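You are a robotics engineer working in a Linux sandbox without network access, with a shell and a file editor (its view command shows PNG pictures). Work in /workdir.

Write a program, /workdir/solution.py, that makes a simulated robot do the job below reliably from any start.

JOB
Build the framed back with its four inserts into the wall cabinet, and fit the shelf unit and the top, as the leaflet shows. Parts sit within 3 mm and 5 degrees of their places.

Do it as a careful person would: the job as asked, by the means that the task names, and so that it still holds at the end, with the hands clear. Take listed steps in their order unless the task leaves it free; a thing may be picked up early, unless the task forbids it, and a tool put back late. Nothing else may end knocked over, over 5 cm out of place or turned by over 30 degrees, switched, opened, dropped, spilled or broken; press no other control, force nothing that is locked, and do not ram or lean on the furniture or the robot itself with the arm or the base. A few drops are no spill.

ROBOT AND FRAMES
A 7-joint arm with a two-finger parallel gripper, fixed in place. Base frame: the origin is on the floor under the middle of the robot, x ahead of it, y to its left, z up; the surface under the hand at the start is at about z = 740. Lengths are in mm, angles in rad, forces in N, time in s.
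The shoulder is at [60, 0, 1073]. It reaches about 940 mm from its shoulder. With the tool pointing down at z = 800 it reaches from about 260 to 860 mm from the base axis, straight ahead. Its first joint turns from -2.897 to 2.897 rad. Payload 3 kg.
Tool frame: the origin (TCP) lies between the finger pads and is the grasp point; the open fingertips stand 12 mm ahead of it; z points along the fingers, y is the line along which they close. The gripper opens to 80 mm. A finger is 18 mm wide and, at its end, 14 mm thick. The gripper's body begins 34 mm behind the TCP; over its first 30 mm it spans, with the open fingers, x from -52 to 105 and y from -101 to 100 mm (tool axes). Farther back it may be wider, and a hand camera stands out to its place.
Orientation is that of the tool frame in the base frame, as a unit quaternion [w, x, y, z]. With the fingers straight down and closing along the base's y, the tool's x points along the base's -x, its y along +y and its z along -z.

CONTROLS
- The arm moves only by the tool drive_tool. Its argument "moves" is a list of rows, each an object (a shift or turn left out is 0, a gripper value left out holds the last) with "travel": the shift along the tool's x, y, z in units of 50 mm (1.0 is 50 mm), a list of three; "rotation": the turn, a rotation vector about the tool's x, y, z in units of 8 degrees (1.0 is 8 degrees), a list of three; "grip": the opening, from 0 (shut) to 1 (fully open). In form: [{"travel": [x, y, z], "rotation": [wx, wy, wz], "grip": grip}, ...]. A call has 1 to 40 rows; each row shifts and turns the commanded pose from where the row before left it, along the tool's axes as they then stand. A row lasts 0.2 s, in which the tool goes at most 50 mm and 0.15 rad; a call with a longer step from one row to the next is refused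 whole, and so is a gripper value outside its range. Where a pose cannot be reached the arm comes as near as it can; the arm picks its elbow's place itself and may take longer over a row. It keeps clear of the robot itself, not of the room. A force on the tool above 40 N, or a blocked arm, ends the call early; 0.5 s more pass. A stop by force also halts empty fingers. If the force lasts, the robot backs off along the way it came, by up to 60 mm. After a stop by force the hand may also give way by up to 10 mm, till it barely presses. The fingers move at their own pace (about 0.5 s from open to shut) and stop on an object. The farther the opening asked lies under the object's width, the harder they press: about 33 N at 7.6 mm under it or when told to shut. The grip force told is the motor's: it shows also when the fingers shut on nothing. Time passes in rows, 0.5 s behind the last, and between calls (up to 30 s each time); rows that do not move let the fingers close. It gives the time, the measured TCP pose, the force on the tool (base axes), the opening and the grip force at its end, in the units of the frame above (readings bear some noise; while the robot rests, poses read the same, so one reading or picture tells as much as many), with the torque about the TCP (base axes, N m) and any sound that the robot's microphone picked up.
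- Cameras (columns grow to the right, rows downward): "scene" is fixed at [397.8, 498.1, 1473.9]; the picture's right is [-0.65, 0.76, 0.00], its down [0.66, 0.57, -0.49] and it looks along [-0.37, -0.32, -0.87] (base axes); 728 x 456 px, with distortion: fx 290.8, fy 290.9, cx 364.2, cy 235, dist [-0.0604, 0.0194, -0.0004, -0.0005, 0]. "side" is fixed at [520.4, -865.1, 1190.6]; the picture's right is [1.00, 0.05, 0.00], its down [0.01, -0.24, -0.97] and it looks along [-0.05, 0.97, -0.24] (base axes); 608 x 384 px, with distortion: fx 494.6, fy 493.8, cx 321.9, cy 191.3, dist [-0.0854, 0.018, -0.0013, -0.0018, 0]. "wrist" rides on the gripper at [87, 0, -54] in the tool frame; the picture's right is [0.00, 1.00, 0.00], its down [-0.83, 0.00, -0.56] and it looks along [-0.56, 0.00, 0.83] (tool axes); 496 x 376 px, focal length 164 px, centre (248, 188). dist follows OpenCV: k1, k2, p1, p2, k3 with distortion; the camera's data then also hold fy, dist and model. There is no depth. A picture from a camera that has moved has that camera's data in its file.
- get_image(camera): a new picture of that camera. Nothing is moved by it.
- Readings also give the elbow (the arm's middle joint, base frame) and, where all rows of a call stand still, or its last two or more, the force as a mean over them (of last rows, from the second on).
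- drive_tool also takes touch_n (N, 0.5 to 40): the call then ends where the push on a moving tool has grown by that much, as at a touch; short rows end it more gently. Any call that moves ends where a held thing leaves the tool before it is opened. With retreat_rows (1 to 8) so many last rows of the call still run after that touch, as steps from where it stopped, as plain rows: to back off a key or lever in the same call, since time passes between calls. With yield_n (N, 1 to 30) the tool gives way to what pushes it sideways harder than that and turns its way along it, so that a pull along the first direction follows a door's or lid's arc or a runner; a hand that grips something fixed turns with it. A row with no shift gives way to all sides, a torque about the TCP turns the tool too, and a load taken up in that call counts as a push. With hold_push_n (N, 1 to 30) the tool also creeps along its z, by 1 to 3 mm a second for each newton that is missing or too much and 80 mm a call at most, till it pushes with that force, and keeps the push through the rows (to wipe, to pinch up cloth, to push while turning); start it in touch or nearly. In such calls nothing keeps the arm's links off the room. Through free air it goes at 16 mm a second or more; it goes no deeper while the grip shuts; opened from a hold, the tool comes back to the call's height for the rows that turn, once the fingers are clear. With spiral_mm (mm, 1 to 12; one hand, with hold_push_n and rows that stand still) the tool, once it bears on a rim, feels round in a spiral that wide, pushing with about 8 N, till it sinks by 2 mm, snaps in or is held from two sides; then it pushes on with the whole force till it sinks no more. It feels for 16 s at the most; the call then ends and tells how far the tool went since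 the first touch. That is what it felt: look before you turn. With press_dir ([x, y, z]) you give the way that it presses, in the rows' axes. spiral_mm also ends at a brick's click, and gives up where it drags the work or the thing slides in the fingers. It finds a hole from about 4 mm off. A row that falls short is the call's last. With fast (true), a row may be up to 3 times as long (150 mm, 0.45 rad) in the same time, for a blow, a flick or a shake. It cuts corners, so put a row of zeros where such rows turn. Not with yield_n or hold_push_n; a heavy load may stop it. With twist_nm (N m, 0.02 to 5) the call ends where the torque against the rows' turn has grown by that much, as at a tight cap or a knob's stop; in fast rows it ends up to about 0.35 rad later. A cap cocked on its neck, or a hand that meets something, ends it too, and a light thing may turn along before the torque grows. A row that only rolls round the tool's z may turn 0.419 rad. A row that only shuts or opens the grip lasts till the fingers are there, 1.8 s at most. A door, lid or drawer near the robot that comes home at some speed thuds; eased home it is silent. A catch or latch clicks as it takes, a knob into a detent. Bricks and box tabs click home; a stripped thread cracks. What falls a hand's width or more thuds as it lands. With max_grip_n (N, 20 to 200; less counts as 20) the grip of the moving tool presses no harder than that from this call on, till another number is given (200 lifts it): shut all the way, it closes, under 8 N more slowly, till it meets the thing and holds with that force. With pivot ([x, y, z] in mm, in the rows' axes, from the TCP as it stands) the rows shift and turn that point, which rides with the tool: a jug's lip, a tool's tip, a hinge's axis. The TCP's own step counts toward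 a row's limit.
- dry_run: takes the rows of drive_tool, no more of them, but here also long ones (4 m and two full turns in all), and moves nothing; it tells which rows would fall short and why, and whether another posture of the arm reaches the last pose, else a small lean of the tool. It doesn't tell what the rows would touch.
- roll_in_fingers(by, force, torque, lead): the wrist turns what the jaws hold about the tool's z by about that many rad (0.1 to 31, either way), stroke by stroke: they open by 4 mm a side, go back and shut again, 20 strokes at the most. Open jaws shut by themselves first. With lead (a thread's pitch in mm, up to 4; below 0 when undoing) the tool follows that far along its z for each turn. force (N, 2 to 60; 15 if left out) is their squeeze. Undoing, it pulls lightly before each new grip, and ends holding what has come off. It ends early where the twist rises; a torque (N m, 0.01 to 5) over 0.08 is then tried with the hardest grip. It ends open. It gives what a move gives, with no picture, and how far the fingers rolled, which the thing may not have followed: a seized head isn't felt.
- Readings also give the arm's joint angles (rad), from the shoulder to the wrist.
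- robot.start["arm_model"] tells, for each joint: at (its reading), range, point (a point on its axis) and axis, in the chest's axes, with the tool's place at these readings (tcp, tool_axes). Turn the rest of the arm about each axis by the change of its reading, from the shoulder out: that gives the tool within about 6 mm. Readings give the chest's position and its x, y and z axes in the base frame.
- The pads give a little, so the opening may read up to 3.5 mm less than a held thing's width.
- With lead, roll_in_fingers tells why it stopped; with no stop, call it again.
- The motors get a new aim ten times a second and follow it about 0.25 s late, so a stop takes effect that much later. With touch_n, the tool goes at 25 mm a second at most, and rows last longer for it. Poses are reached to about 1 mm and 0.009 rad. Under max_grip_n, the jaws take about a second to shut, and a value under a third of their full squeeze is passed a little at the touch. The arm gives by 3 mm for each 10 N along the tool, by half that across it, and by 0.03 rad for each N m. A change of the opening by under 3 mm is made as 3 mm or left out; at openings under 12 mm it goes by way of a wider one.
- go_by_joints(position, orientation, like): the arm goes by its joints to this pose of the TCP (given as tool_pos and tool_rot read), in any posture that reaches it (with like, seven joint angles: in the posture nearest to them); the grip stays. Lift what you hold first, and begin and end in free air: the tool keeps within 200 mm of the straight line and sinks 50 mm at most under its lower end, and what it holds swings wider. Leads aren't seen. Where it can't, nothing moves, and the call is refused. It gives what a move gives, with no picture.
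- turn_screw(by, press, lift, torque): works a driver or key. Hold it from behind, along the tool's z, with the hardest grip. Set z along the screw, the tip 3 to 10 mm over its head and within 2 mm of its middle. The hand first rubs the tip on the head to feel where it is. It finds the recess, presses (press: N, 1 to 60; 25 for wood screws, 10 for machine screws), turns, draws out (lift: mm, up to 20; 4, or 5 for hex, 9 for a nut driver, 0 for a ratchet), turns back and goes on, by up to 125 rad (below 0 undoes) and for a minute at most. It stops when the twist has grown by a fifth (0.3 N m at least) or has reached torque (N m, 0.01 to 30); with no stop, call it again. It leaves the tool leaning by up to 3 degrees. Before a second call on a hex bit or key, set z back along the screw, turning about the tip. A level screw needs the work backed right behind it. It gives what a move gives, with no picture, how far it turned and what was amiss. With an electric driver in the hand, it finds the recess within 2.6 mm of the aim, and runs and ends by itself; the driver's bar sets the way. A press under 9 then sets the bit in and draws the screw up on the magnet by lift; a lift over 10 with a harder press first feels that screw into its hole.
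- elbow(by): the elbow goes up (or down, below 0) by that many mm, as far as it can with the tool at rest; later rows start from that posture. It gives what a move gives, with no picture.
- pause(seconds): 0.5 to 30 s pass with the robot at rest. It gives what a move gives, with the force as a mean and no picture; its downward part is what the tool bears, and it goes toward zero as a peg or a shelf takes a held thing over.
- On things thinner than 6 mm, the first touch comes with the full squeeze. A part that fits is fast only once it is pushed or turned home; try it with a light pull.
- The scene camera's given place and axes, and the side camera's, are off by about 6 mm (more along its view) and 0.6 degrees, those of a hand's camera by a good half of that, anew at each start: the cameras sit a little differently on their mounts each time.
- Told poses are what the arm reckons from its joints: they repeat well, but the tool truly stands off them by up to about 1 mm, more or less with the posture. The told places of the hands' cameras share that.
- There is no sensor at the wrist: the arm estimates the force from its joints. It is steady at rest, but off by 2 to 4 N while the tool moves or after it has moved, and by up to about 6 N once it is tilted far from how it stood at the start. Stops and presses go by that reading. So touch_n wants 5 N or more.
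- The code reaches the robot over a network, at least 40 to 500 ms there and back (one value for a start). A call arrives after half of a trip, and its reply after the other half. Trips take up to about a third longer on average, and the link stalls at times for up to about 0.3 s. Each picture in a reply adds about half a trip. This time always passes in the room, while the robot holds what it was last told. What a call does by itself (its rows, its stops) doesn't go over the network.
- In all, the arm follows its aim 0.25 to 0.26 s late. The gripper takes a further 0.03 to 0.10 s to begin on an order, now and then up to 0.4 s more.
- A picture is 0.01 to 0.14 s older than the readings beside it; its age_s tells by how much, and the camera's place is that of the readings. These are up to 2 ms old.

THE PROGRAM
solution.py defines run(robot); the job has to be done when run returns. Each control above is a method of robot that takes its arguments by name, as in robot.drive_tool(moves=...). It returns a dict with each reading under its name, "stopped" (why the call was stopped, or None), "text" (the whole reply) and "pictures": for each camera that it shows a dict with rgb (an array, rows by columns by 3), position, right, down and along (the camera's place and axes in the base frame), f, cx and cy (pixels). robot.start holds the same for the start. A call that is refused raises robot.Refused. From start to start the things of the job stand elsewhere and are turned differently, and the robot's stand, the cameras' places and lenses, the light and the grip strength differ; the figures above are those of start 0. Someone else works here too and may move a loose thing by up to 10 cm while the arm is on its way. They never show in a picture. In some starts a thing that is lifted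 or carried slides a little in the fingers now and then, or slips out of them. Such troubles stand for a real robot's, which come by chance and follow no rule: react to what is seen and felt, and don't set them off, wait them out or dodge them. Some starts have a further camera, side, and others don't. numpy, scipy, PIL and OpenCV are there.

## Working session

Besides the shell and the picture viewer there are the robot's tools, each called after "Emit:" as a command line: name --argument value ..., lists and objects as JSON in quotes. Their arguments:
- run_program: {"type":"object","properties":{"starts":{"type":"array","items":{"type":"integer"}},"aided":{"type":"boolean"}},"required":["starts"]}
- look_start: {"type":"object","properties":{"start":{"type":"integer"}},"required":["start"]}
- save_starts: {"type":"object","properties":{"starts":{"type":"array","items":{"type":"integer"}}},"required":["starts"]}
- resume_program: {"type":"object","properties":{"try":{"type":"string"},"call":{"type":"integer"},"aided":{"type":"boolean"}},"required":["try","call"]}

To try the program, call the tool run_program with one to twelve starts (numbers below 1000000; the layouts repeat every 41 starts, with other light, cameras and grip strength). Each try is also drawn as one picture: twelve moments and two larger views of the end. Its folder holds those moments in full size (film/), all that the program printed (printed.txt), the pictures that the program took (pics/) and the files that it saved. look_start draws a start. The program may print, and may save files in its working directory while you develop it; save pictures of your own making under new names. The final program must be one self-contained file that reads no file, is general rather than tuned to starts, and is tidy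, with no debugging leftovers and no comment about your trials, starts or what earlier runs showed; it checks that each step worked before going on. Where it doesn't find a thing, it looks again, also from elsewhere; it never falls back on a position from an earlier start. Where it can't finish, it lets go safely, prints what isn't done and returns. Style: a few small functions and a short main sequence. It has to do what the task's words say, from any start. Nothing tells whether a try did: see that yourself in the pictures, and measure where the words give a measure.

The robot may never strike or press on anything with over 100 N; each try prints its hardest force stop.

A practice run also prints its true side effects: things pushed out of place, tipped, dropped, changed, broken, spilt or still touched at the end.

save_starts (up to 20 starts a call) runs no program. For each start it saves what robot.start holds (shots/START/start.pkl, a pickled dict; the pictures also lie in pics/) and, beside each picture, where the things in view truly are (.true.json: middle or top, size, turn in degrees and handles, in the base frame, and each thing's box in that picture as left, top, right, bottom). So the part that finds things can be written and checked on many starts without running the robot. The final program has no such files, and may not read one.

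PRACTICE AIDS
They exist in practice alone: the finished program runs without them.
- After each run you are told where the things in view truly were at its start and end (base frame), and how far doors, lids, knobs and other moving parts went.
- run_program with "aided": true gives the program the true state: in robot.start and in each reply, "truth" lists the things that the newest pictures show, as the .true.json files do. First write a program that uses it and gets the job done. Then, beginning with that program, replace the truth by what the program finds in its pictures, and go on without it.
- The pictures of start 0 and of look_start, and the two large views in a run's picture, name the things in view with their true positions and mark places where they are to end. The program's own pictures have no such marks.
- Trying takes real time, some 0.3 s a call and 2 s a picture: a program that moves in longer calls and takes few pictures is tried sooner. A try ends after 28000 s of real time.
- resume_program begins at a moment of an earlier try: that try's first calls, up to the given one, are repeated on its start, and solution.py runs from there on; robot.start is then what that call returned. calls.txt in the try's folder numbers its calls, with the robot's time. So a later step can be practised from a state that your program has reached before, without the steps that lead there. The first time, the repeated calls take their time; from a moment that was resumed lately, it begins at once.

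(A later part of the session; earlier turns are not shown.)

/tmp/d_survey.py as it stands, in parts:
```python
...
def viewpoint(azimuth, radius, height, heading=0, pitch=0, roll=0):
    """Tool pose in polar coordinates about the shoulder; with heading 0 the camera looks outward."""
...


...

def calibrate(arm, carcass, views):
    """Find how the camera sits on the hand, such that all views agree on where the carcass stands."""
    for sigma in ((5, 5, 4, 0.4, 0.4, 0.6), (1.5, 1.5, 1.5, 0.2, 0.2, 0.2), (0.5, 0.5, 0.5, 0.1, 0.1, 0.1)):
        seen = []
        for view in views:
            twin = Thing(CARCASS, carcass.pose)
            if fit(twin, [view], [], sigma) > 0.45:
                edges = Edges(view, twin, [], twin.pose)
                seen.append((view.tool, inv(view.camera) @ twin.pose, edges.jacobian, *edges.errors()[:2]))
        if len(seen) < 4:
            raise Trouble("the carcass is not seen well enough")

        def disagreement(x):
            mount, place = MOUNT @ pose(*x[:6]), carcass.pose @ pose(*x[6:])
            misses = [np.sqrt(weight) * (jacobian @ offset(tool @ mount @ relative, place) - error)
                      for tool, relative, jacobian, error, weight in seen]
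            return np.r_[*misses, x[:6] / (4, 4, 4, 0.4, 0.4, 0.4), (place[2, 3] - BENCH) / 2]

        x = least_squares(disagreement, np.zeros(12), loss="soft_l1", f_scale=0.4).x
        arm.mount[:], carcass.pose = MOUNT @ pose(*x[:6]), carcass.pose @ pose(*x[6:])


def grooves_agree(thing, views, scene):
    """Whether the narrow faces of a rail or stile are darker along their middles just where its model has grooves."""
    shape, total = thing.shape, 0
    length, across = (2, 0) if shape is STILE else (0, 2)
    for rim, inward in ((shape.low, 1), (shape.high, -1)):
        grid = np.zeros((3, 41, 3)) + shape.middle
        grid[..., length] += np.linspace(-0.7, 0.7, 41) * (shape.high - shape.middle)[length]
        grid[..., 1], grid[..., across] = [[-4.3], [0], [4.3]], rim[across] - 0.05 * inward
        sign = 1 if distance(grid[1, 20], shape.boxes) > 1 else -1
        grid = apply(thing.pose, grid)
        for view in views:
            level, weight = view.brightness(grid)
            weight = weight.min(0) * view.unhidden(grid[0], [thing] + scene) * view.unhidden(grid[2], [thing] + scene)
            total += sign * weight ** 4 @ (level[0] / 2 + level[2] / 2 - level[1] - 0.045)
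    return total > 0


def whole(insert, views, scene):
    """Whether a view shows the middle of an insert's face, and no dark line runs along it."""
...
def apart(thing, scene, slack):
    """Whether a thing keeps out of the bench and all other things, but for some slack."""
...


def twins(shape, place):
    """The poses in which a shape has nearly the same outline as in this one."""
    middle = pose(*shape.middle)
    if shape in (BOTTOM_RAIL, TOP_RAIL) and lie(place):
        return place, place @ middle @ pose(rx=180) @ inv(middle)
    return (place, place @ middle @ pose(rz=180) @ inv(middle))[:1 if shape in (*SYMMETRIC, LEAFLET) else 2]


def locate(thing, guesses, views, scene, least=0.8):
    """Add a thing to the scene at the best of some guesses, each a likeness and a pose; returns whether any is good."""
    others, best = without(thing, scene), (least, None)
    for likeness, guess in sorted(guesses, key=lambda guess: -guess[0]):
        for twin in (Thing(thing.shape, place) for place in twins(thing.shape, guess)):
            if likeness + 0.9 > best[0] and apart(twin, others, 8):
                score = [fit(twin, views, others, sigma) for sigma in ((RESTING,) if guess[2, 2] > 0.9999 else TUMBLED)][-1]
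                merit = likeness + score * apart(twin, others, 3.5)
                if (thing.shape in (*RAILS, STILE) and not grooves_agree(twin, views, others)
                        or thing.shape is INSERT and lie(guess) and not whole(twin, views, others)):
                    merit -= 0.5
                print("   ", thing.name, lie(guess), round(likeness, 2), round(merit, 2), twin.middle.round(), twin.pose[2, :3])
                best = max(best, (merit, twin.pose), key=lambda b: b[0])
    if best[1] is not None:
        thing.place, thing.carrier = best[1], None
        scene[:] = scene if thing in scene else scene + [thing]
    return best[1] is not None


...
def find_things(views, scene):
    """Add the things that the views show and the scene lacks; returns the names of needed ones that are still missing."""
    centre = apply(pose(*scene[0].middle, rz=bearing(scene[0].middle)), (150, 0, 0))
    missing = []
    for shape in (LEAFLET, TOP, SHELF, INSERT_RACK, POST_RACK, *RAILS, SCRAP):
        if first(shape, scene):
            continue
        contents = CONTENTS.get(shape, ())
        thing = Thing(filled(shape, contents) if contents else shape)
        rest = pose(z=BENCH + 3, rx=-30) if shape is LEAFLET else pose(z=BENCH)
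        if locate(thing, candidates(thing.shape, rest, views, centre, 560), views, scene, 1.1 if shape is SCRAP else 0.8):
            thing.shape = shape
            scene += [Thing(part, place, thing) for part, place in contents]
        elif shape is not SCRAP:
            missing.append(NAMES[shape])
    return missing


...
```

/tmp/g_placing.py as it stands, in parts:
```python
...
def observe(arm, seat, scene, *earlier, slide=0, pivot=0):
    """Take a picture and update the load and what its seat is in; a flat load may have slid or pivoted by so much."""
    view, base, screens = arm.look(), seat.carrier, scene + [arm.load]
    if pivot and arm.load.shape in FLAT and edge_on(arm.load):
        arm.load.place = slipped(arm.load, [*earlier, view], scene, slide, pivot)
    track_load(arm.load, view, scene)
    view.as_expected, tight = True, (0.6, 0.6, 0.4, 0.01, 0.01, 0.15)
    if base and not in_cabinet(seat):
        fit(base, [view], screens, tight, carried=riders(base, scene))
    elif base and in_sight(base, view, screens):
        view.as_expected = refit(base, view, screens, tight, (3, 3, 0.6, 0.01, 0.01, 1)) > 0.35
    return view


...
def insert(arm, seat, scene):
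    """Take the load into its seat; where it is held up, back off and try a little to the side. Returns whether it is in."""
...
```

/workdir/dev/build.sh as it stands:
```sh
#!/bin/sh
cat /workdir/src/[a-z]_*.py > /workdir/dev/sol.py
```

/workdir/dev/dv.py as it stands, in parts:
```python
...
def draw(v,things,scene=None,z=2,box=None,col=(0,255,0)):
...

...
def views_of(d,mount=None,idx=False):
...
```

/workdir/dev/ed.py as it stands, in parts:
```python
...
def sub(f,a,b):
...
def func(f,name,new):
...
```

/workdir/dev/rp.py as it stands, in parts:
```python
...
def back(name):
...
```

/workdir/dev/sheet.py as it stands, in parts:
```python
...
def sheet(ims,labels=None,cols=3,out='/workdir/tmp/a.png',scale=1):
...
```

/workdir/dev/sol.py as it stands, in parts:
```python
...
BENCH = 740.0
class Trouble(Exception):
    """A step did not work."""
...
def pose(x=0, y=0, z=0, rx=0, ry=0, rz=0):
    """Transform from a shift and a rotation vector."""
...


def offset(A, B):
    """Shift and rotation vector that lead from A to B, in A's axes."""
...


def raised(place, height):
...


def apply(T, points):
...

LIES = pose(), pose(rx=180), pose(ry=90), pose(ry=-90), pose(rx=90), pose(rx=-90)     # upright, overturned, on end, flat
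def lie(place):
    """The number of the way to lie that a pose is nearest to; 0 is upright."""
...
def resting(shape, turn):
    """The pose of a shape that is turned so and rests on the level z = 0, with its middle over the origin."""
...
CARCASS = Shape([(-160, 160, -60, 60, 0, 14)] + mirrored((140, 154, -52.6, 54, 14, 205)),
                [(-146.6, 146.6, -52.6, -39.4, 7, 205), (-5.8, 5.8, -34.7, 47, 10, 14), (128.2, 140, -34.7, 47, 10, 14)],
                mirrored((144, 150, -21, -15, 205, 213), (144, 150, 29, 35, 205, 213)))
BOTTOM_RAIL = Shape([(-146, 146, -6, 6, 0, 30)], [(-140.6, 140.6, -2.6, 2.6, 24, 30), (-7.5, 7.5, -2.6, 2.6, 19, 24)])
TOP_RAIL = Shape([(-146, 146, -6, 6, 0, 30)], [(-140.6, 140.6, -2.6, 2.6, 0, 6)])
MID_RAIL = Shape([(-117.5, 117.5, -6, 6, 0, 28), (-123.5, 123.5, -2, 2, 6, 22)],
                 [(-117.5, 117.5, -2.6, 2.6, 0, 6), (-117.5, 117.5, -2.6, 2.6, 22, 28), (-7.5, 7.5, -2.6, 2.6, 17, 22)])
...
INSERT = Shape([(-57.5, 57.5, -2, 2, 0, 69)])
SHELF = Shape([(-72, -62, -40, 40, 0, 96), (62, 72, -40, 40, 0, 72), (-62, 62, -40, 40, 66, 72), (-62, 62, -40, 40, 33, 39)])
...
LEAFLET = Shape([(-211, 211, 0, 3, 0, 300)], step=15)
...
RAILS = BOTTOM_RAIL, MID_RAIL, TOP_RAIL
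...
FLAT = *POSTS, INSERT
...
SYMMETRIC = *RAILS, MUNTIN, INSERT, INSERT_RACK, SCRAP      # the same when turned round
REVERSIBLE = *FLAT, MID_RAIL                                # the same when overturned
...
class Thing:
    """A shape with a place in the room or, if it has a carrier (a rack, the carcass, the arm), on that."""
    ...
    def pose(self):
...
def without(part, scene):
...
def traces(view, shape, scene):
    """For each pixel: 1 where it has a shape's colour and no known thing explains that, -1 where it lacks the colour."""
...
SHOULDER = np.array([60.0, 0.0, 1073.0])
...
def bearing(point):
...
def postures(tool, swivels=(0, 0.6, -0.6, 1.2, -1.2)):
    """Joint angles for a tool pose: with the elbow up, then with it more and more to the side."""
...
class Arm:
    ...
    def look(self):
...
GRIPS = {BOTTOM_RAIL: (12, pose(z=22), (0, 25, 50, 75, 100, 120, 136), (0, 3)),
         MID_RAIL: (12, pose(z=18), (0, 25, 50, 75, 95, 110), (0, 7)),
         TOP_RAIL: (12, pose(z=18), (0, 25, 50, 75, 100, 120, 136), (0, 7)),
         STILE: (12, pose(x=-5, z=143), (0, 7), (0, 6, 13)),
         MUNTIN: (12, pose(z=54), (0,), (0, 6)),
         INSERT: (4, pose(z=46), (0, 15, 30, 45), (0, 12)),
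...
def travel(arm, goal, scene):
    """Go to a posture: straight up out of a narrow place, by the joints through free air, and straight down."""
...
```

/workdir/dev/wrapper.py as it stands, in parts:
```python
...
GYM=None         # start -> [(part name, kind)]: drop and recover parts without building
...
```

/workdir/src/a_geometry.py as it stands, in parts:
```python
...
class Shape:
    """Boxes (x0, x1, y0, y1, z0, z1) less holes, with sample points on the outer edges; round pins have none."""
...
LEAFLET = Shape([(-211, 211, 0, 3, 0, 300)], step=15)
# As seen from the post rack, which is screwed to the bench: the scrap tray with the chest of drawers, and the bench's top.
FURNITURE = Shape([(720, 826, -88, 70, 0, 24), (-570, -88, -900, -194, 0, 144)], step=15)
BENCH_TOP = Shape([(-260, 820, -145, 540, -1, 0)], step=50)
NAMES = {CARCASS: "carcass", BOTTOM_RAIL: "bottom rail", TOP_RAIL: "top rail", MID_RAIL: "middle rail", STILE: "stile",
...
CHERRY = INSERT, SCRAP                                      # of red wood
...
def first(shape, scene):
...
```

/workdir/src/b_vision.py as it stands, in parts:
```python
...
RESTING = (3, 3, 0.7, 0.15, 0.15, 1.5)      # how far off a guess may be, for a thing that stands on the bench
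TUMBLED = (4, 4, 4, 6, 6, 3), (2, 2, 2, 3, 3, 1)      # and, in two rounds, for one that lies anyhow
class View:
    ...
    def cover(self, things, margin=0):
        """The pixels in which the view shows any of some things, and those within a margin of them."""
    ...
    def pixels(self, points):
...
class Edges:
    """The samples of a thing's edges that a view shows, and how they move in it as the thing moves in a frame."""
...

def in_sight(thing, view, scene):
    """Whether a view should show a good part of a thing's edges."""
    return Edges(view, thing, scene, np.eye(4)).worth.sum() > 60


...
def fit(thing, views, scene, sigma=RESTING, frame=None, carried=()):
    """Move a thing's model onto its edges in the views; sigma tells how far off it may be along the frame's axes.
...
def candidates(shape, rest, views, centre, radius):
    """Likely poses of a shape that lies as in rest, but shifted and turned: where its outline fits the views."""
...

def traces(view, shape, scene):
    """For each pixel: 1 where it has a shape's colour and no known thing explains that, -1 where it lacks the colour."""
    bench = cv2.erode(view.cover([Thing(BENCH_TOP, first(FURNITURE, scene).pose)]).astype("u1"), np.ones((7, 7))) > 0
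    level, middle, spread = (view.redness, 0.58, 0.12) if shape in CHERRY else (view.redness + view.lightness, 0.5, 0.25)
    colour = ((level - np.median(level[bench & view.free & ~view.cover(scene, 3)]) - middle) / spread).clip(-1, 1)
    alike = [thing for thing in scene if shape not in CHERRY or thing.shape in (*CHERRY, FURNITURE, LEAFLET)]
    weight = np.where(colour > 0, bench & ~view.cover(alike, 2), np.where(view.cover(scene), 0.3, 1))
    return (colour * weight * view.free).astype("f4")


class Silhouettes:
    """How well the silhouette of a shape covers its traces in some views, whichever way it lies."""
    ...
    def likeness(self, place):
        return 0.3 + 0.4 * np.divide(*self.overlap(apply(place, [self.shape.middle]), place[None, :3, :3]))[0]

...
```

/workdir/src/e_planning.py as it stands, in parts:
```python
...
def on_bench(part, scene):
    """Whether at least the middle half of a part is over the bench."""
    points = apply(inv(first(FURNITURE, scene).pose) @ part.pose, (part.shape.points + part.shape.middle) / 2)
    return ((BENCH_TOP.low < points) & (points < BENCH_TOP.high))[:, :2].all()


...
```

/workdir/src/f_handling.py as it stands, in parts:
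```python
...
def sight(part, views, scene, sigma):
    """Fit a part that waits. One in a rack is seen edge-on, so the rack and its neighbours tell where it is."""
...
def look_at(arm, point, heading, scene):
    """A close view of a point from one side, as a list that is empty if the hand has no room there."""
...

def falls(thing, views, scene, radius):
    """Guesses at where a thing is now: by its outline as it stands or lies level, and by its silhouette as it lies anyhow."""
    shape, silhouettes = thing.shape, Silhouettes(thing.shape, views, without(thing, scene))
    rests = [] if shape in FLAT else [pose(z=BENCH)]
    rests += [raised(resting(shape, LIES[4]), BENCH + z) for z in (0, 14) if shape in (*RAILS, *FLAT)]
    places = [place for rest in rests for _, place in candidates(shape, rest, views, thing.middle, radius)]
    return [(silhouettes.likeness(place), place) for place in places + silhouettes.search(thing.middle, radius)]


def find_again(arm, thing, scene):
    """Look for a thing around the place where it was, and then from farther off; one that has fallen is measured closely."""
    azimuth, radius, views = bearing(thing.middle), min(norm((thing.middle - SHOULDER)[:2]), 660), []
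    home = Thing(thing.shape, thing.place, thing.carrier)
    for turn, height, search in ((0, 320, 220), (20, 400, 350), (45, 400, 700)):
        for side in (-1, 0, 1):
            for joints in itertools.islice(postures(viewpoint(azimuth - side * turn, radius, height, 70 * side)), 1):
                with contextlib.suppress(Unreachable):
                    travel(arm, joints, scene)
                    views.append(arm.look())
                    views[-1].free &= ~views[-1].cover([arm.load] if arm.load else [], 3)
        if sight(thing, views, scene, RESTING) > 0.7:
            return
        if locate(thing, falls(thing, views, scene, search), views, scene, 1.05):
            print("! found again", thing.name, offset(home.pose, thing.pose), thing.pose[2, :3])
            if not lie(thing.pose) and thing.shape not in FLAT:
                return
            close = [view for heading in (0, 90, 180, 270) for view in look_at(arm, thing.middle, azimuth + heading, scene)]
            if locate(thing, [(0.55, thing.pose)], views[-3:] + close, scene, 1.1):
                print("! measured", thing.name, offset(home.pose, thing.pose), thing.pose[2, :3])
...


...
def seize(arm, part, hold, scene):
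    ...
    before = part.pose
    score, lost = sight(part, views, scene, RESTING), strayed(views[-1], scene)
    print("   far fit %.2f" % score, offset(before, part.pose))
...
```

```bash
cd /workdir/src && cat > /tmp/e6.py <<'EOF'
import sys; sys.path.insert(0,'/workdir/dev')
from ed import *
sub('b_vision.py','return 0.3 + 0.4 * np.divide(','return 0.1 + 0.7 * np.divide(')
sub('d_survey.py','''    return total > 0


def whole''','''    return total > 0 or (shape is MID_RAIL and lie(thing.pose) > 1)


def whole''')
func('d_survey.py','twins','''
def twins(shape, place):
    """The poses in which a shape has nearly the same outline as in this one."""
    middle, overturned = pose(*shape.middle), place @ resting(shape, LIES[1])
    if shape in (BOTTOM_RAIL, TOP_RAIL) and lie(place):
        return place, overturned
    place = overturned if shape in REVERSIBLE and lie(place) == 1 else place
    return (place, place @ middle @ pose(rz=180) @ inv(middle))[:1 if shape in (*SYMMETRIC, LEAFLET) else 2]
''')
sub('d_survey.py','or thing.shape is INSERT and lie(guess) and not whole','or thing.shape is INSERT and lie(guess) > 3 and not whole')
sub('d_survey.py','for sigma in ((RESTING,) if guess[2, 2] > 0.9999 else TUMBLED)][-1]','for sigma in ((RESTING,) if level else TUMBLED)][-1]')
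sub('d_survey.py','''        for twin in (Thing(thing.shape, place) for place in twins(thing.shape, guess)):
''','''        level = abs(guess[2, :3]).max() > 0.99999
        for twin in (Thing(thing.shape, place) for place in twins(thing.shape, guess)):
''')
sub('d_survey.py','merit = likeness + score * apart(twin, others, 3.5)','merit = likeness + score * apart(twin, others, 3.5) - 0.04 * (not level)')
func('f_handling.py','falls','''
def falls(thing, views, scene, radius):
    """Guesses at where a thing is now: by its outline as it stands or lies level, and by its silhouette as it lies anyhow."""
    shape, silhouettes = thing.shape, Silhouettes(thing.shape, views, scene)
    ways = (4,) if shape in FLAT else (0, 4) if shape in RAILS else (0, 4, 5) if shape is SHELF else (0,)
    places = [place for way in ways
              for _, place in candidates(shape, raised(resting(shape, LIES[way]), BENCH), views, thing.middle, radius)]
    return [(silhouettes.likeness(place), place) for place in places + silhouettes.search(thing.middle, radius)]
''')
func('f_handling.py','strayed','')
func('f_handling.py','find_again','''
def strayed(views, scene, least):
    """The things that are loose on the bench and not where some views should show them."""
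    shown = [t for t in scene if t.shape in (CARCASS, *GRIPS) and not t.carrier and in_sight(t, views, scene)]
    scores = [fit(Thing(t.shape, t.pose), views, without(t, scene), (1.5, 1.5, 0.7, 0.15, 0.15, 0.5)) for t in shown]
    print("   watch", [(t.name, round(float(s), 2)) for t, s in zip(shown, scores)])
    return [t for t, score in zip(shown, scores) if score < least]


def relocate(arm, thing, views, radius, known, scene):
    """Find a thing among the known ones in some views, and measure it closely if it has fallen; returns whether it is found."""
    if sight(thing, views, known, RESTING) > 0.7:
        return True
    found = Thing(thing.shape, thing.pose)
    if not locate(found, falls(found, views, known, radius), views, known, 1.05):
        return False
    print("! found again", thing.name, offset(thing.pose, found.pose), found.pose[2, :3])
    if found.pose[2, 2] < 0.999 or thing.shape in FLAT:
        headings = bearing(found.middle) + np.arange(0, 360, 90)
        views = views[-3:] + [view for heading in headings for view in look_at(arm, found.middle, heading, scene)]
        if not locate(found, [(0.6, found.pose)] + falls(found, views, known, 25), views, known, 1.15):
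            return False
        print("! measured", thing.name, offset(thing.pose, found.pose), found.pose[2, :3])
    thing.carrier, thing.pose = None if lie(found.pose) else thing.carrier, found.pose
    return True


def find_again(arm, thing, scene):
    """Look for a thing and any that it has knocked: around the place where it was, and then from farther off."""
    azimuth, radius, views = bearing(thing.middle), min(norm((thing.middle - SHOULDER)[:2]), 660), []
    for turn, height, search in ((0, 320, 220), (20, 400, 350), (45, 400, 700)):
        for side in (-1, 0, 1):
            for joints in itertools.islice(postures(viewpoint(azimuth - side * turn, radius, height, 70 * side)), 1):
                with contextlib.suppress(Unreachable):
                    travel(arm, joints, scene)
                    views.append(arm.look())
                    views[-1].free &= ~views[-1].cover([arm.load] if arm.load else [], 3)
        lost = [thing] + strayed(views, without(thing, scene), 0.5)
        known = [t for t in scene if t not in lost]
        for one in sorted(lost, key=lambda t: -t.shape.radius):
            known += [one] * relocate(arm, one, views, search, known, scene)
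        if thing in known:
            return
    raise Trouble(f"the {thing.name} is not found")
''')
sub('f_handling.py','strayed(views[-1], scene)','strayed(views[-1:], scene, 0.3)')
func('b_vision.py','in_sight','''
def in_sight(thing, views, scene):
    """Whether some views should show a good part of a thing's edges."""
    return sum(Edges(view, thing, scene, np.eye(4)).worth.sum() for view in views) > 60
''')
sub('g_placing.py','in_sight(base, view, screens)','in_sight(base, [view], screens)')
# locate no longer adds to the scene
sub('d_survey.py','''    """Add a thing to the scene at the best of some guesses, each a likeness and a pose; returns whether any is good."""
    others, best = without(thing, scene), (least, None)''','''    """Place a thing among others at the best of some guesses, each a likeness and a pose; returns whether any is good."""
    best = (least, None)''')
sub('d_survey.py','def locate(thing, guesses, views, scene, least=0.8):','def locate(thing, guesses, views, others, least=0.8):')
sub('d_survey.py','''    if best[1] is not None:
        thing.place, thing.carrier = best[1], None
        scene[:] = scene if thing in scene else scene + [thing]
    return best[1] is not None''','''    thing.place = best[1]
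    return best[1] is not None''')
sub('d_survey.py','scene += [Thing(part, place, thing) for part, place in contents]','scene += [thing] + [Thing(part, place, thing) for part, place in contents]')
sub('d_survey.py','''    calibrate(arm, carcass, views)
    return views''','''    calibrate(arm, carcass, views)
    scene.append(carcass)
    return views''')
EOF
python3 /tmp/e6.py && cd ../dev && ./build.sh && cat > t79.py <<'EOF'
"""silhouette search on the GYM cases"""
from rp import *
def one(name):
    a,sc=back(name); part=sc[-1]; vs=views_of(a.run,a.mount,True)
    if name=='case_028_start194_1': a.ids=[63,66,69]; part.place=raised(pose(466,361),BENCH)
    views=[vs[i] for i in a.ids[:3]]
    with contextlib.redirect_stdout(io.StringIO()): lost=[part]+strayed(views,without(part,sc),.5)
    known=[t for t in sc if t not in lost]
    for one in sorted(lost,key=lambda t:-t.shape.radius):
        t=time.time(); s=sight(one,views,known,RESTING)
        if s>.7: print(name,one.name,'sighted %.2f'%s); known.append(one); continue
        found=Thing(one.shape,one.pose); G=falls(found,views,known,220); t1=time.time()-t
        with contextlib.redirect_stdout(io.StringIO()) as f: ok=locate(found,G,views,known,0.5)
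        if ok: one.carrier,one.pose=None,found.pose; known.append(one)
        print(name,one.name,'%.2f'%s,ok,one.middle.round(),one.pose[2,:3].round(2),'%.1f %.1f s'%(t1,time.time()-t-t1))
        L=sorted([l for l in f.getvalue().split('\n')[:-1] if 'crack' not in l],key=lambda l:-float(l.split('[')[0].split()[-1]))
        m=lambda l:np.array(l.split('[')[1].split(']')[0].split(),float)
        for l in L[:2]+[l for l in L if norm(m(l)-m(L[0]))>25][:1]: print('     ',l)
    v=max([vs[i] for i in a.ids[:3]],key=lambda v:Edges(v,part,sc,np.eye(4)).worth.sum()); u=v.pixels(apply(inv(v.camera),part.middle)).astype(int); x,y=np.clip(u-(100,75),0,(296,160))
    return cv2.resize(draw(v,lost,sc,z=3,box=(x,y,x+200,y+150)),None,fx=.65,fy=.65,interpolation=cv2.INTER_AREA)
if __name__=='__main__':
    N=sorted(os.path.basename(f)[:-4] for p in sys.argv[2:] for f in glob.glob('/workdir/tmp/case_'+p+'.pkl'))
    sheet([one(n) for n in N],[n[5:] for n in N],4,out=f'/workdir/tmp/{sys.argv[1]}.png')
EOF
(python3 t79.py a '02*' '030*' > ../tmp/o1.txt 2>&1 &  python3 t79.py b 031_start0_3 031_start1_0 031_start1_3 031_start2_0 031_start2_1 031_start2_2 031_start3_3 031_start4_2 031_start5_0 031_start5_1 031_start5_2 031_start5_3 > ../tmp/o2.txt 2>&1; wait); cat ../tmp/o1.txt ../tmp/o2.txt
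```

```text
case_025_start127_1 insert 0.20 True [616. 322. 785.] [-0.11 -0.14  0.98] 1.3 1.5 s
          insert 1 0.74 1.4 [616. 322. 785.] [-0.11 -0.14  0.98]
          insert 1 0.69 1.35 [616. 322. 784.] [-0.11 -0.14  0.98]
case_028_start194_1 bottom rail 0.06 True [449. 362. 760.] [-0.   -1.    0.02] 1.2 5.4 s
          bottom rail 4 0.26 0.88 [449. 362. 760.] [-0.   -1.    0.02]
          bottom rail 5 0.25 0.86 [446. 355. 758.] [-0.   -1.   -0.05]
          bottom rail 4 0.22 0.76 [426. 314. 759.] [ 0.01  1.   -0.03]
case_028_start54_1 stile 0.15 True [353. 701. 747.] [ 0.01 -1.   -0.  ] 1.3 3.7 s
          stile 4 0.73 1.61 [353. 701. 747.] [ 0.01 -1.   -0.  ]
          stile 5 0.74 1.58 [353. 701. 747.] [-0.08 -1.   -0.  ]
case_028_start64_1 insert 0.55 True [582. 140. 780.] [-0.1  -0.03  0.99] 1.2 0.8 s
          insert 1 0.53 1.25 [582. 140. 780.] [-0.1  -0.03  0.99]
          insert 1 0.52 1.08 [582. 138. 788.] [0.05 0.01 1.  ]
case_030_start0_1 bottom rail 0.38 True [339. 414. 747.] [ 0.    0.99 -0.16] 1.2 0.5 s
          bottom rail 4 0.64 1.54 [339. 414. 747.] [ 0.    0.99 -0.16]
          bottom rail 4 0.64 1.02 [339. 413. 747.] [-0.   -1.    0.07]
case_030_start16_1 insert 0.14 True [555. 232. 760.] [-0.    1.    0.02] 1.3 0.4 s
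          insert 4 0.79 1.62 [555. 232. 760.] [-0.    1.    0.02]
          insert 4 0.79 1.62 [555. 232. 760.] [-0.    1.    0.02]
case_030_start17_1 stile 0.12 True [279. 662. 753.] [0.61 0.79 0.01] 1.4 0.4 s
          stile 4 0.71 1.6 [279. 662. 753.] [0.61 0.79 0.01]
          stile 4 0.71 1.03 [279. 662. 753.] [-0.58 -0.82  0.01]
case_030_start1_1 bottom rail 0.10 True [282. 280. 769.] [-0.   -0.01 -1.  ] 1.2 5.2 s
          bottom rail 1 0.22 0.96 [282. 280. 769.] [-0.   -0.01 -1.  ]
          bottom rail 5 0.15 0.84 [290. 327. 778.] [-0.    1.   -0.03]
          bottom rail 5 0.15 0.84 [290. 327. 778.] [-0.    1.   -0.03]
case_030_start1_2 insert 0.33 True [602. 229. 752.] [0.04 0.96 0.27] 1.3 0.2 s
          insert 4 0.76 1.67 [602. 229. 752.] [0.04 0.96 0.27]
case_030_start3_2 insert 0.19 True [675.  65. 751.] [0.01 1.   0.02] 1.4 0.9 s
          insert 4 0.8 0.76 [675.  65. 751.] [0.01 1.   0.02]
          insert 4 0.8 0.76 [675.  65. 751.] [0.01 1.   0.02]
case_030_start64_1 bottom rail 0.08 True [426. 405. 761.] [ 0.   1.  -0.1] 1.4 5.5 s
          bottom rail 4 0.32 1.08 [426. 405. 761.] [ 0.   1.  -0.1]
          bottom rail 4 0.26 1.0 [421. 281. 761.] [-0.01 -1.    0.01]
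          bottom rail 4 0.26 1.0 [421. 281. 761.] [-0.01 -1.    0.01]
case_031_start0_3 top rail 0.25 True [257. 535. 746.] [0. 1. 0.] 1.2 1.1 s
          top rail 4 0.77 1.69 [257. 535. 746.] [0. 1. 0.]
          top rail 4 0.78 1.67 [257. 535. 746.] [-0.   -1.    0.07]
case_031_start0_3 middle rail sighted 0.82
case_031_start0_3 stile 0.19 True [380. 585. 747.] [ 0.01 -1.    0.01] 1.1 4.4 s
          stile 5 0.71 1.52 [380. 585. 747.] [ 0.01 -1.    0.01]
          stile 5 0.71 1.52 [380. 585. 747.] [ 0.01 -1.    0.01]
case_031_start0_3 muntin sighted 0.78
case_031_start1_0 muntin 0.06 True [ 88. 413. 753.] [ 0.99  0.05 -0.09] 1.0 1.5 s
          muntin 3 0.37 0.84 [ 88. 413. 753.] [ 0.99  0.05 -0.09]
          muntin 3 0.37 0.82 [ 70. 430. 754.] [1.   0.05 0.  ]
          muntin 3 0.36 0.81 [ 37. 463. 754.] [ 1.   -0.05  0.07]
case_031_start1_3 top rail sighted 0.98
case_031_start1_3 stile 0.40 True [161. 794. 746.] [-0.02  1.   -0.  ] 1.1 3.1 s
          stile 5 0.74 1.6 [161. 794. 746.] [-0.02  1.   -0.  ]
          stile 5 0.73 1.6 [161. 794. 746.] [-0.02  1.   -0.  ]
case_031_start2_0 middle rail 0.37 True [407. 538. 749.] [-0.    0.98 -0.22] 1.3 1.0 s
          middle rail 4 0.7 1.58 [407. 538. 749.] [-0.    0.98 -0.22]
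          middle rail 4 0.69 1.58 [407. 538. 749.] [-0.01  0.98 -0.21]
case_031_start2_1 insert 0.47 True [750. 254. 786.] [-0.13 -0.    0.99] 1.2 1.3 s
          insert 0 0.7 1.46 [750. 254. 786.] [-0.13 -0.    0.99]
          insert 1 0.7 1.46 [750. 254. 786.] [-0.12 -0.01  0.99]
case_031_start2_2 shelf unit 0.18 True [890. 297. 780.] [ 0. -1. -0.] 1.4 0.1 s
          shelf unit 5 0.5 1.45 [890. 297. 780.] [ 0. -1. -0.]
case_031_start3_3 stile 0.20 True [144. 365. 763.] [ 0.95 -0.25  0.18] 1.0 4.7 s
          stile 2 0.32 0.76 [144. 365. 763.] [ 0.95 -0.25  0.18]
          stile 2 0.28 0.61 [147. 373. 783.] [0.91 0.25 0.34]
          stile 0 0.27 0.58 [142. 387. 805.] [ 0.48 -0.27  0.83]
case_031_start4_2 carcass 0.50 True [380. 500. 843.] [0. 0. 1.] 1.4 1.3 s
          carcass 0 0.48 1.29 [380. 500. 843.] [0. 0. 1.]
          carcass 0 0.48 1.01 [380. 500. 843.] [-0. -0.  1.]
          carcass 3 0.43 0.72 [339. 515. 906.] [-0.97  0.22 -0.12]
case_031_start4_2 stile 0.07 True [231. 713. 776.] [-0.05 -1.   -0.05] 1.4 3.8 s
          stile 5 0.32 1.13 [231. 713. 776.] [-0.05 -1.   -0.05]
          stile 4 0.29 1.13 [230. 713. 776.] [-0.06  1.    0.04]
          stile 5 0.31 0.71 [235. 695. 793.] [ 0.46 -0.82 -0.34]
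case_031_start4_2 muntin 0.17 True [126. 525. 753.] [-0.89 -0.44 -0.14] 1.2 1.7 s
          muntin 2 0.4 0.82 [126. 525. 753.] [-0.89 -0.44 -0.14]
          muntin 2 0.4 0.8 [143. 509. 754.] [-0.89  0.44  0.13]
          muntin 3 0.36 0.66 [ 96. 552. 758.] [ 0.94  0.14 -0.3 ]
case_031_start5_0 middle rail 0.26 True [226. 552. 746.] [-0.01  1.   -0.04] 1.4 0.6 s
          middle rail 4 0.38 1.29 [226. 552. 746.] [-0.01  1.   -0.04]
          middle rail 5 0.39 1.27 [226. 552. 746.] [ 0.   -1.    0.07]
case_031_start5_1 insert 0.36 True [521. 208. 783.] [-0.11 -0.13  0.99] 1.3 0.9 s
          insert 1 0.64 1.37 [521. 208. 783.] [-0.11 -0.13  0.99]
          insert 0 0.55 1.29 [521. 207. 784.] [0.1  0.13 0.99]
case_031_start5_2 shelf unit 0.11 True [665. 181. 822.] [ 0.97 -0.21  0.1 ] 1.5 6.9 s
          shelf unit 3 0.46 0.9 [665. 181. 822.] [ 0.97 -0.21  0.1 ]
          shelf unit 3 0.46 0.88 [665. 180. 820.] [-0.97  0.21  0.1 ]
          shelf unit 0 0.29 0.71 [683. 165. 786.] [0. 0. 1.]
case_031_start5_3 shelf unit 0.53 True [682. 167. 786.] [0. 0. 1.] 1.5 9.4 s
          shelf unit 0 0.31 0.84 [682. 167. 786.] [0. 0. 1.]
          shelf unit 1 0.52 0.69 [640. 206. 793.] [ 0.1  -0.05 -0.99]
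          shelf unit 1 0.52 0.69 [640. 206. 793.] [ 0.1  -0.05 -0.99]
case_031_start5_3 insert 0.21 True [598. 261. 751.] [0.16 0.99 0.  ] 1.3 0.2 s
          insert 4 0.76 1.69 [598. 261. 751.] [0.16 0.99 0.  ]
```

```bash
cd /workdir/dev && cat > t81.py <<'EOF'
from rp import *
ims=[];lab=[]
for n in sys.argv[1:]:
    a,sc=back('case_'+n); part=sc[-1]; vs=views_of(a.run,a.mount,True)
    if n=='028_start194_1': a.ids=[63,66,69]
    for i in a.ids[:3]:
        v=vs[i]; T=traces(v,part.shape,without(part,sc)); im=v.image.clip(0,255).copy(); im[...,1]+=90*T.clip(0); ims.append(im.clip(0,255).astype('u1')[:300]); lab.append(n)
sheet(ims,lab,3)
EOF
python3 t81.py 028_start194_1 030_start1_1 030_start64_1 030_start3_2 031_start5_2 031_start3_3
```

```text
(no output)
```

View /workdir/tmp/a.png

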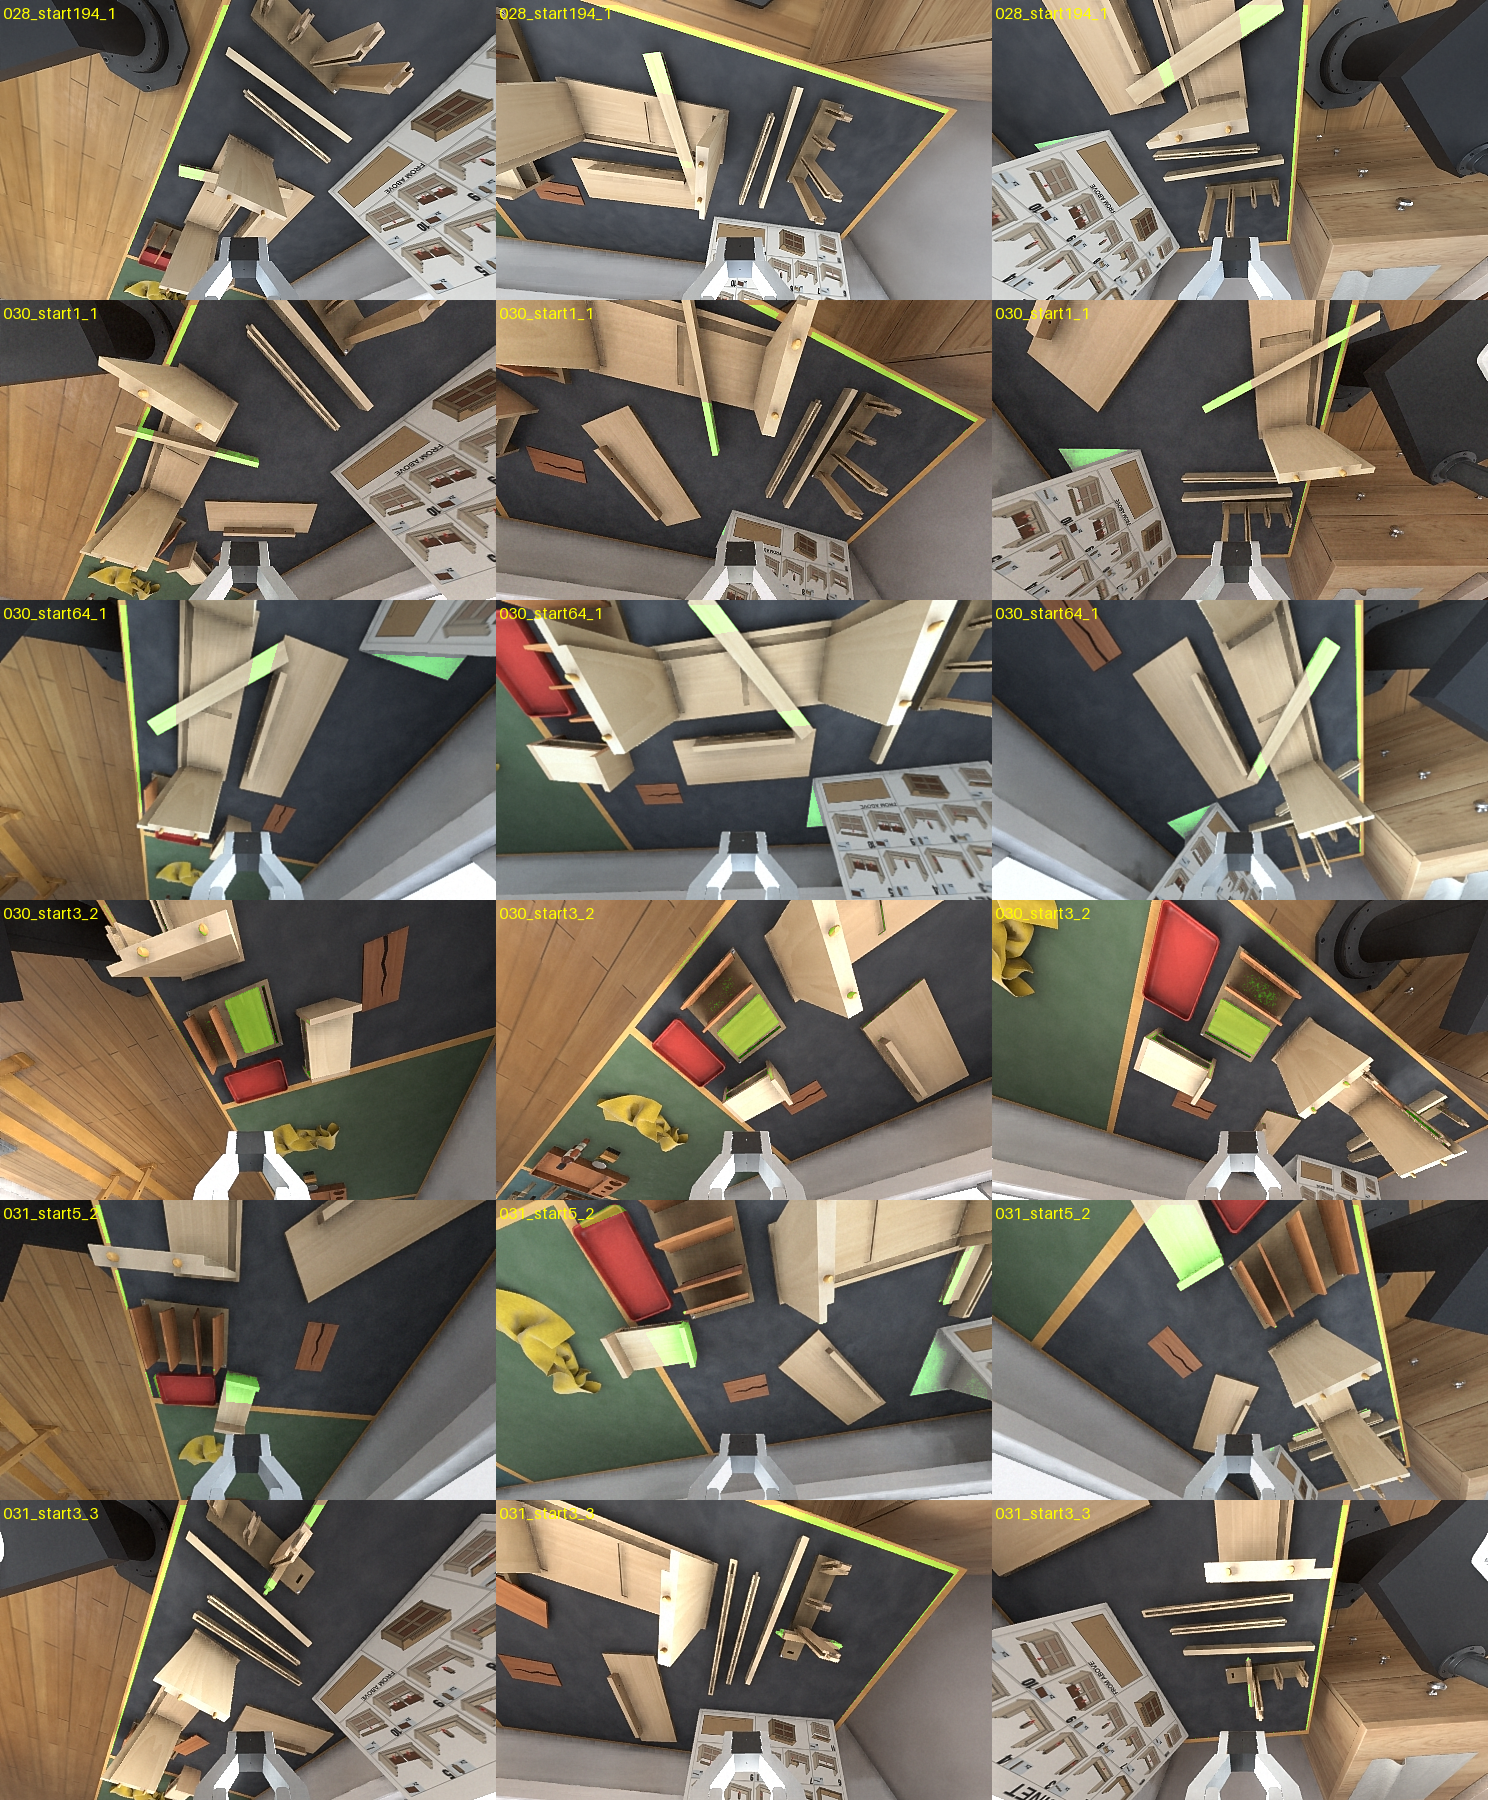

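```bash
cd /workdir/src && cat > /tmp/e7.py <<'EOF'
import sys; sys.path.insert(0,'/workdir/dev')
from ed import *
sub('a_geometry.py','BENCH_TOP = Shape([(-260, 820, -145, 540, -1, 0)], step=50)','BENCH_TOP = Shape([(-245, 815, -122, 530, -1, 0)], step=50)')
sub('a_geometry.py',"and the bench's top.","and the bench's dark top.")
sub('e_planning.py','return ((BENCH_TOP.low < points) & (points < BENCH_TOP.high))[:, :2].all()','return ((BENCH_TOP.low - 20 < points) & (points < BENCH_TOP.high + 10))[:, :2].all()')
func('b_vision.py','traces','''
def traces(view, shape, scene):
    """For each pixel: 1 where it has a shape's colour, -1 where not, and less of either where something else explains that."""
    bench = view.cover([Thing(BENCH_TOP, first(FURNITURE, scene).pose)])
    level, middle, spread = (view.redness, 0.58, 0.12) if shape in CHERRY else (view.redness + view.lightness, 0.5, 0.25)
    colour = ((level - np.median(level[bench & view.free & ~view.cover(scene, 3)]) - middle) / spread).clip(-1, 1)
    alike = [thing for thing in scene if shape not in CHERRY or thing.shape in (*CHERRY, FURNITURE, LEAFLET)]
    telling = np.where(colour > 0, bench & ~view.cover(alike, 2), ~view.cover(scene))
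    return (colour * np.where(telling, 1, 0.3) * view.free).astype("f4")
''')
func('f_handling.py','falls','''
def falls(thing, views, scene, radius):
    """Guesses at where a thing is now: by its outline as it stands or lies level, and by its silhouette as it lies anyhow."""
    shape, silhouettes = thing.shape, Silhouettes(thing.shape, views, scene)
    levels = [(0, 0)] * (shape not in FLAT) + [(4, 0), (4, 14)] * (shape in RAILS + FLAT) + [(4, 0), (5, 0)] * (shape is SHELF)
    rests = [raised(resting(shape, LIES[way]), BENCH + height) for way, height in levels]
    places = [place for rest in rests for _, place in candidates(shape, rest, views, thing.middle, radius)]
    return [(silhouettes.likeness(place), place) for place in places + silhouettes.search(thing.middle, radius)]
''')
EOF
python3 /tmp/e7.py && cd ../dev && ./build.sh && (python3 t79.py a '02*' '030*' > ../tmp/o1.txt 2>&1 &  python3 t79.py b 031_start0_3 031_start1_0 031_start1_3 031_start2_0 031_start2_1 031_start2_2 031_start3_3 031_start4_2 031_start5_0 031_start5_1 031_start5_2 031_start5_3 > ../tmp/o2.txt 2>&1; wait); cat ../tmp/o1.txt ../tmp/o2.txt | cut -c1-110
```

```text
case_025_start127_1 insert 0.20 True [616. 322. 785.] [-0.11 -0.13  0.98] 1.7 1.8 s
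          insert 1 0.75 1.4 [616. 322. 785.] [-0.11 -0.13  0.98]
          insert 1 0.72 1.37 [616. 322. 785.] [-0.11 -0.14  0.98]
case_028_start194_1 bottom rail 0.06 True [479. 424. 760.] [-0.  1. -0.] 1.6 5.8 s
          bottom rail 4 0.35 1.23 [479. 424. 760.] [-0.  1. -0.]
          bottom rail 4 0.36 1.21 [479. 424. 759.] [-0.01  1.   -0.03]
          bottom rail 5 0.36 1.04 [495. 457. 759.] [ 0.   -1.   -0.02]
case_028_start54_1 stile 0.15 True [353. 701. 747.] [ 0.01 -1.   -0.  ] 1.7 4.5 s
          stile 4 0.73 1.61 [353. 701. 747.] [ 0.01 -1.   -0.  ]
          stile 5 0.75 1.59 [353. 701. 747.] [-0.05 -1.   -0.  ]
case_028_start64_1 insert 0.55 True [568. 126. 756.] [0. 1. 0.] 1.6 1.0 s
          insert 4 0.23 0.78 [568. 126. 756.] [0. 1. 0.]
          insert 4 0.16 0.57 [563. 120. 742.] [0. 1. 0.]
          insert 4 0.23 0.37 [804. 350. 755.] [-0.  1.  0.]
case_030_start0_1 bottom rail 0.38 True [339. 414. 747.] [ 0.    0.99 -0.16] 1.6 0.3 s
          bottom rail 4 0.68 1.59 [339. 414. 747.] [ 0.    0.99 -0.16]
case_030_start16_1 insert 0.14 True [556. 232. 758.] [ 0.  1. -0.] 1.7 1.0 s
          insert 4 0.79 1.64 [556. 232. 758.] [ 0.  1. -0.]
          insert 4 0.79 1.62 [555. 232. 760.] [-0.    1.    0.02]
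case_030_start17_1 stile 0.12 True [279. 662. 753.] [0.61 0.79 0.01] 1.7 1.0 s
          stile 4 0.71 1.6 [279. 662. 753.] [0.61 0.79 0.01]
          stile 4 0.71 1.59 [279. 662. 753.] [ 0.61 -0.79 -0.01]
case_030_start1_1 bottom rail 0.10 True [164. 337. 755.] [-0. -0.  1.] 1.5 9.9 s
          bottom rail 0 0.07 0.58 [164. 337. 755.] [-0. -0.  1.]
          bottom rail 4 0.25 0.57 [503. 478. 760.] [-0.  1.  0.]
          bottom rail 4 0.25 0.57 [503. 478. 760.] [-0.  1.  0.]
case_030_start1_2 insert 0.33 True [602. 229. 752.] [0.04 0.96 0.27] 1.6 0.2 s
          insert 4 0.76 1.67 [602. 229. 752.] [0.04 0.96 0.27]
case_030_start3_2 insert 0.19 True [658.  74. 756.] [-0.  1.  0.] 1.5 0.7 s
          insert 4 0.78 1.31 [658.  74. 756.] [-0.  1.  0.]
          insert 4 0.8 0.76 [672.  61. 760.] [0.18 0.97 0.16]
case_030_start64_1 bottom rail 0.08 True [425. 376. 760.] [ 0.    1.   -0.05] 1.4 0.7 s
          bottom rail 5 0.47 1.38 [425. 376. 760.] [ 0.    1.   -0.05]
          bottom rail 5 0.47 0.9 [425. 376. 760.] [ 0.   -1.    0.05]
case_031_start0_3 top rail 0.25 True [257. 535. 746.] [-0.   -1.    0.06] 1.6 1.2 s
          top rail 5 0.79 1.67 [257. 535. 746.] [-0.   -1.    0.06]
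          top rail 4 0.78 1.66 [257. 535. 746.] [0.   1.   0.05]
case_031_start0_3 middle rail sighted 0.82
case_031_start0_3 stile 0.16 True [381. 586. 744.] [-0.11 -0.99  0.  ] 1.4 5.0 s
          stile 5 0.73 1.56 [381. 586. 744.] [-0.11 -0.99  0.  ]
          stile 5 0.73 1.56 [381. 586. 744.] [-0.12 -0.99  0.  ]
case_031_start0_3 muntin sighted 0.78
case_031_start1_0 muntin 0.06 True [218. 369. 764.] [-0.69 -0.7  -0.16] 1.3 1.5 s
          muntin 5 0.31 0.67 [218. 369. 764.] [-0.69 -0.7  -0.16]
          muntin 5 0.31 0.59 [ 87. 404. 750.] [ 0.59 -0.8   0.09]
          muntin 5 0.31 0.59 [ 87. 404. 750.] [ 0.59 -0.8   0.09]
case_031_start1_3 top rail sighted 0.98
case_031_start1_3 stile 0.40 True [161. 794. 746.] [-0.02  1.   -0.  ] 1.3 3.3 s
          stile 5 0.68 1.54 [161. 794. 746.] [-0.02  1.   -0.  ]
          stile 5 0.65 1.48 [160. 793. 748.] [-0.1   0.99 -0.03]
case_031_start2_0 middle rail 0.37 True [406. 538. 747.] [ 0.  1. -0.] 1.9 0.7 s
          middle rail 4 0.69 1.63 [406. 538. 747.] [ 0.  1. -0.]
          middle rail 4 0.71 1.57 [410. 542. 748.] [-0.01  1.    0.01]
case_031_start2_1 insert 0.47 True [750. 254. 786.] [-0.13 -0.    0.99] 1.5 0.7 s
          insert 0 0.7 1.45 [750. 254. 786.] [-0.13 -0.    0.99]
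          insert 0 0.64 1.41 [750. 254. 786.] [0.13 0.   0.99]
case_031_start2_2 shelf unit 0.18 True [890. 297. 780.] [ 0. -1. -0.] 1.6 0.2 s
          shelf unit 5 0.52 1.47 [890. 297. 780.] [ 0. -1. -0.]
case_031_start3_3 stile 0.20 True [493. 621. 761.] [-0.22  0.98  0.02] 1.4 5.5 s
          stile 4 0.3 0.89 [493. 621. 761.] [-0.22  0.98  0.02]
          stile 4 0.3 0.8 [464. 642. 763.] [-0.22  0.98 -0.03]
          stile 4 0.3 0.8 [464. 642. 763.] [-0.22  0.98 -0.03]
case_031_start4_2 carcass 0.50 True [380. 500. 843.] [0. 0. 1.] 1.6 0.5 s
          carcass 0 0.51 1.31 [380. 500. 843.] [0. 0. 1.]
          carcass 0 0.51 1.03 [380. 500. 843.] [-0. -0.  1.]
case_031_start4_2 stile 0.07 True [230. 713. 776.] [-0.06  1.    0.04] 1.7 3.7 s
          stile 4 0.45 1.29 [230. 713. 776.] [-0.06  1.    0.04]
          stile 5 0.46 1.28 [231. 713. 776.] [-0.06 -1.   -0.04]
case_031_start4_2 muntin 0.17 True [205. 768. 746.] [ 0.  1. -0.] 1.3 2.1 s
          muntin 4 0.27 0.9 [205. 768. 746.] [ 0.  1. -0.]
          muntin 4 0.26 0.9 [255. 678. 760.] [ 0.  1. -0.]
          muntin 4 0.26 0.9 [255. 678. 760.] [ 0.  1. -0.]
case_031_start5_0 middle rail 0.26 True [226. 553. 748.] [ 0.02 -1.    0.02] 1.5 0.7 s
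          middle rail 5 0.48 1.38 [226. 553. 748.] [ 0.02 -1.    0.02]
          middle rail 4 0.49 1.37 [226. 552. 746.] [ 0.    1.   -0.03]
case_031_start5_1 insert 0.36 True [543. 216. 774.] [0.02 0.82 0.57] 1.3 1.8 s
          insert 4 0.39 1.02 [543. 216. 774.] [0.02 0.82 0.57]
          insert 4 0.39 0.84 [531. 233. 771.] [ 0.3   0.9  -0.32]
          insert 4 0.4 0.36 [530. 229. 754.] [ 0.07  0.98 -0.16]
case_031_start5_2 shelf unit 0.11 True [665. 180. 822.] [ 0.97 -0.21  0.11] 1.2 6.1 s
          shelf unit 3 0.52 0.99 [665. 180. 822.] [ 0.97 -0.21  0.11]
          shelf unit 3 0.52 0.95 [665. 180. 821.] [-0.97  0.21  0.11]
          shelf unit 0 0.37 0.78 [683. 165. 786.] [0. 0. 1.]
case_031_start5_3 shelf unit 0.53 True [682. 167. 786.] [0. 0. 1.] 1.3 7.9 s
          shelf unit 0 0.4 0.93 [682. 167. 786.] [0. 0. 1.]
          shelf unit 5 0.39 0.64 [687. 175. 779.] [ 0. -1.  0.]
          shelf unit 0 0.6 0.56 [636. 209. 795.] [ 0.47 -0.3   0.83]
case_031_start5_3 insert 0.21 True [598. 261. 751.] [0.16 0.99 0.  ] 1.2 0.2 s
          insert 4 0.77 1.69 [598. 261. 751.] [0.16 0.99 0.  ]
```

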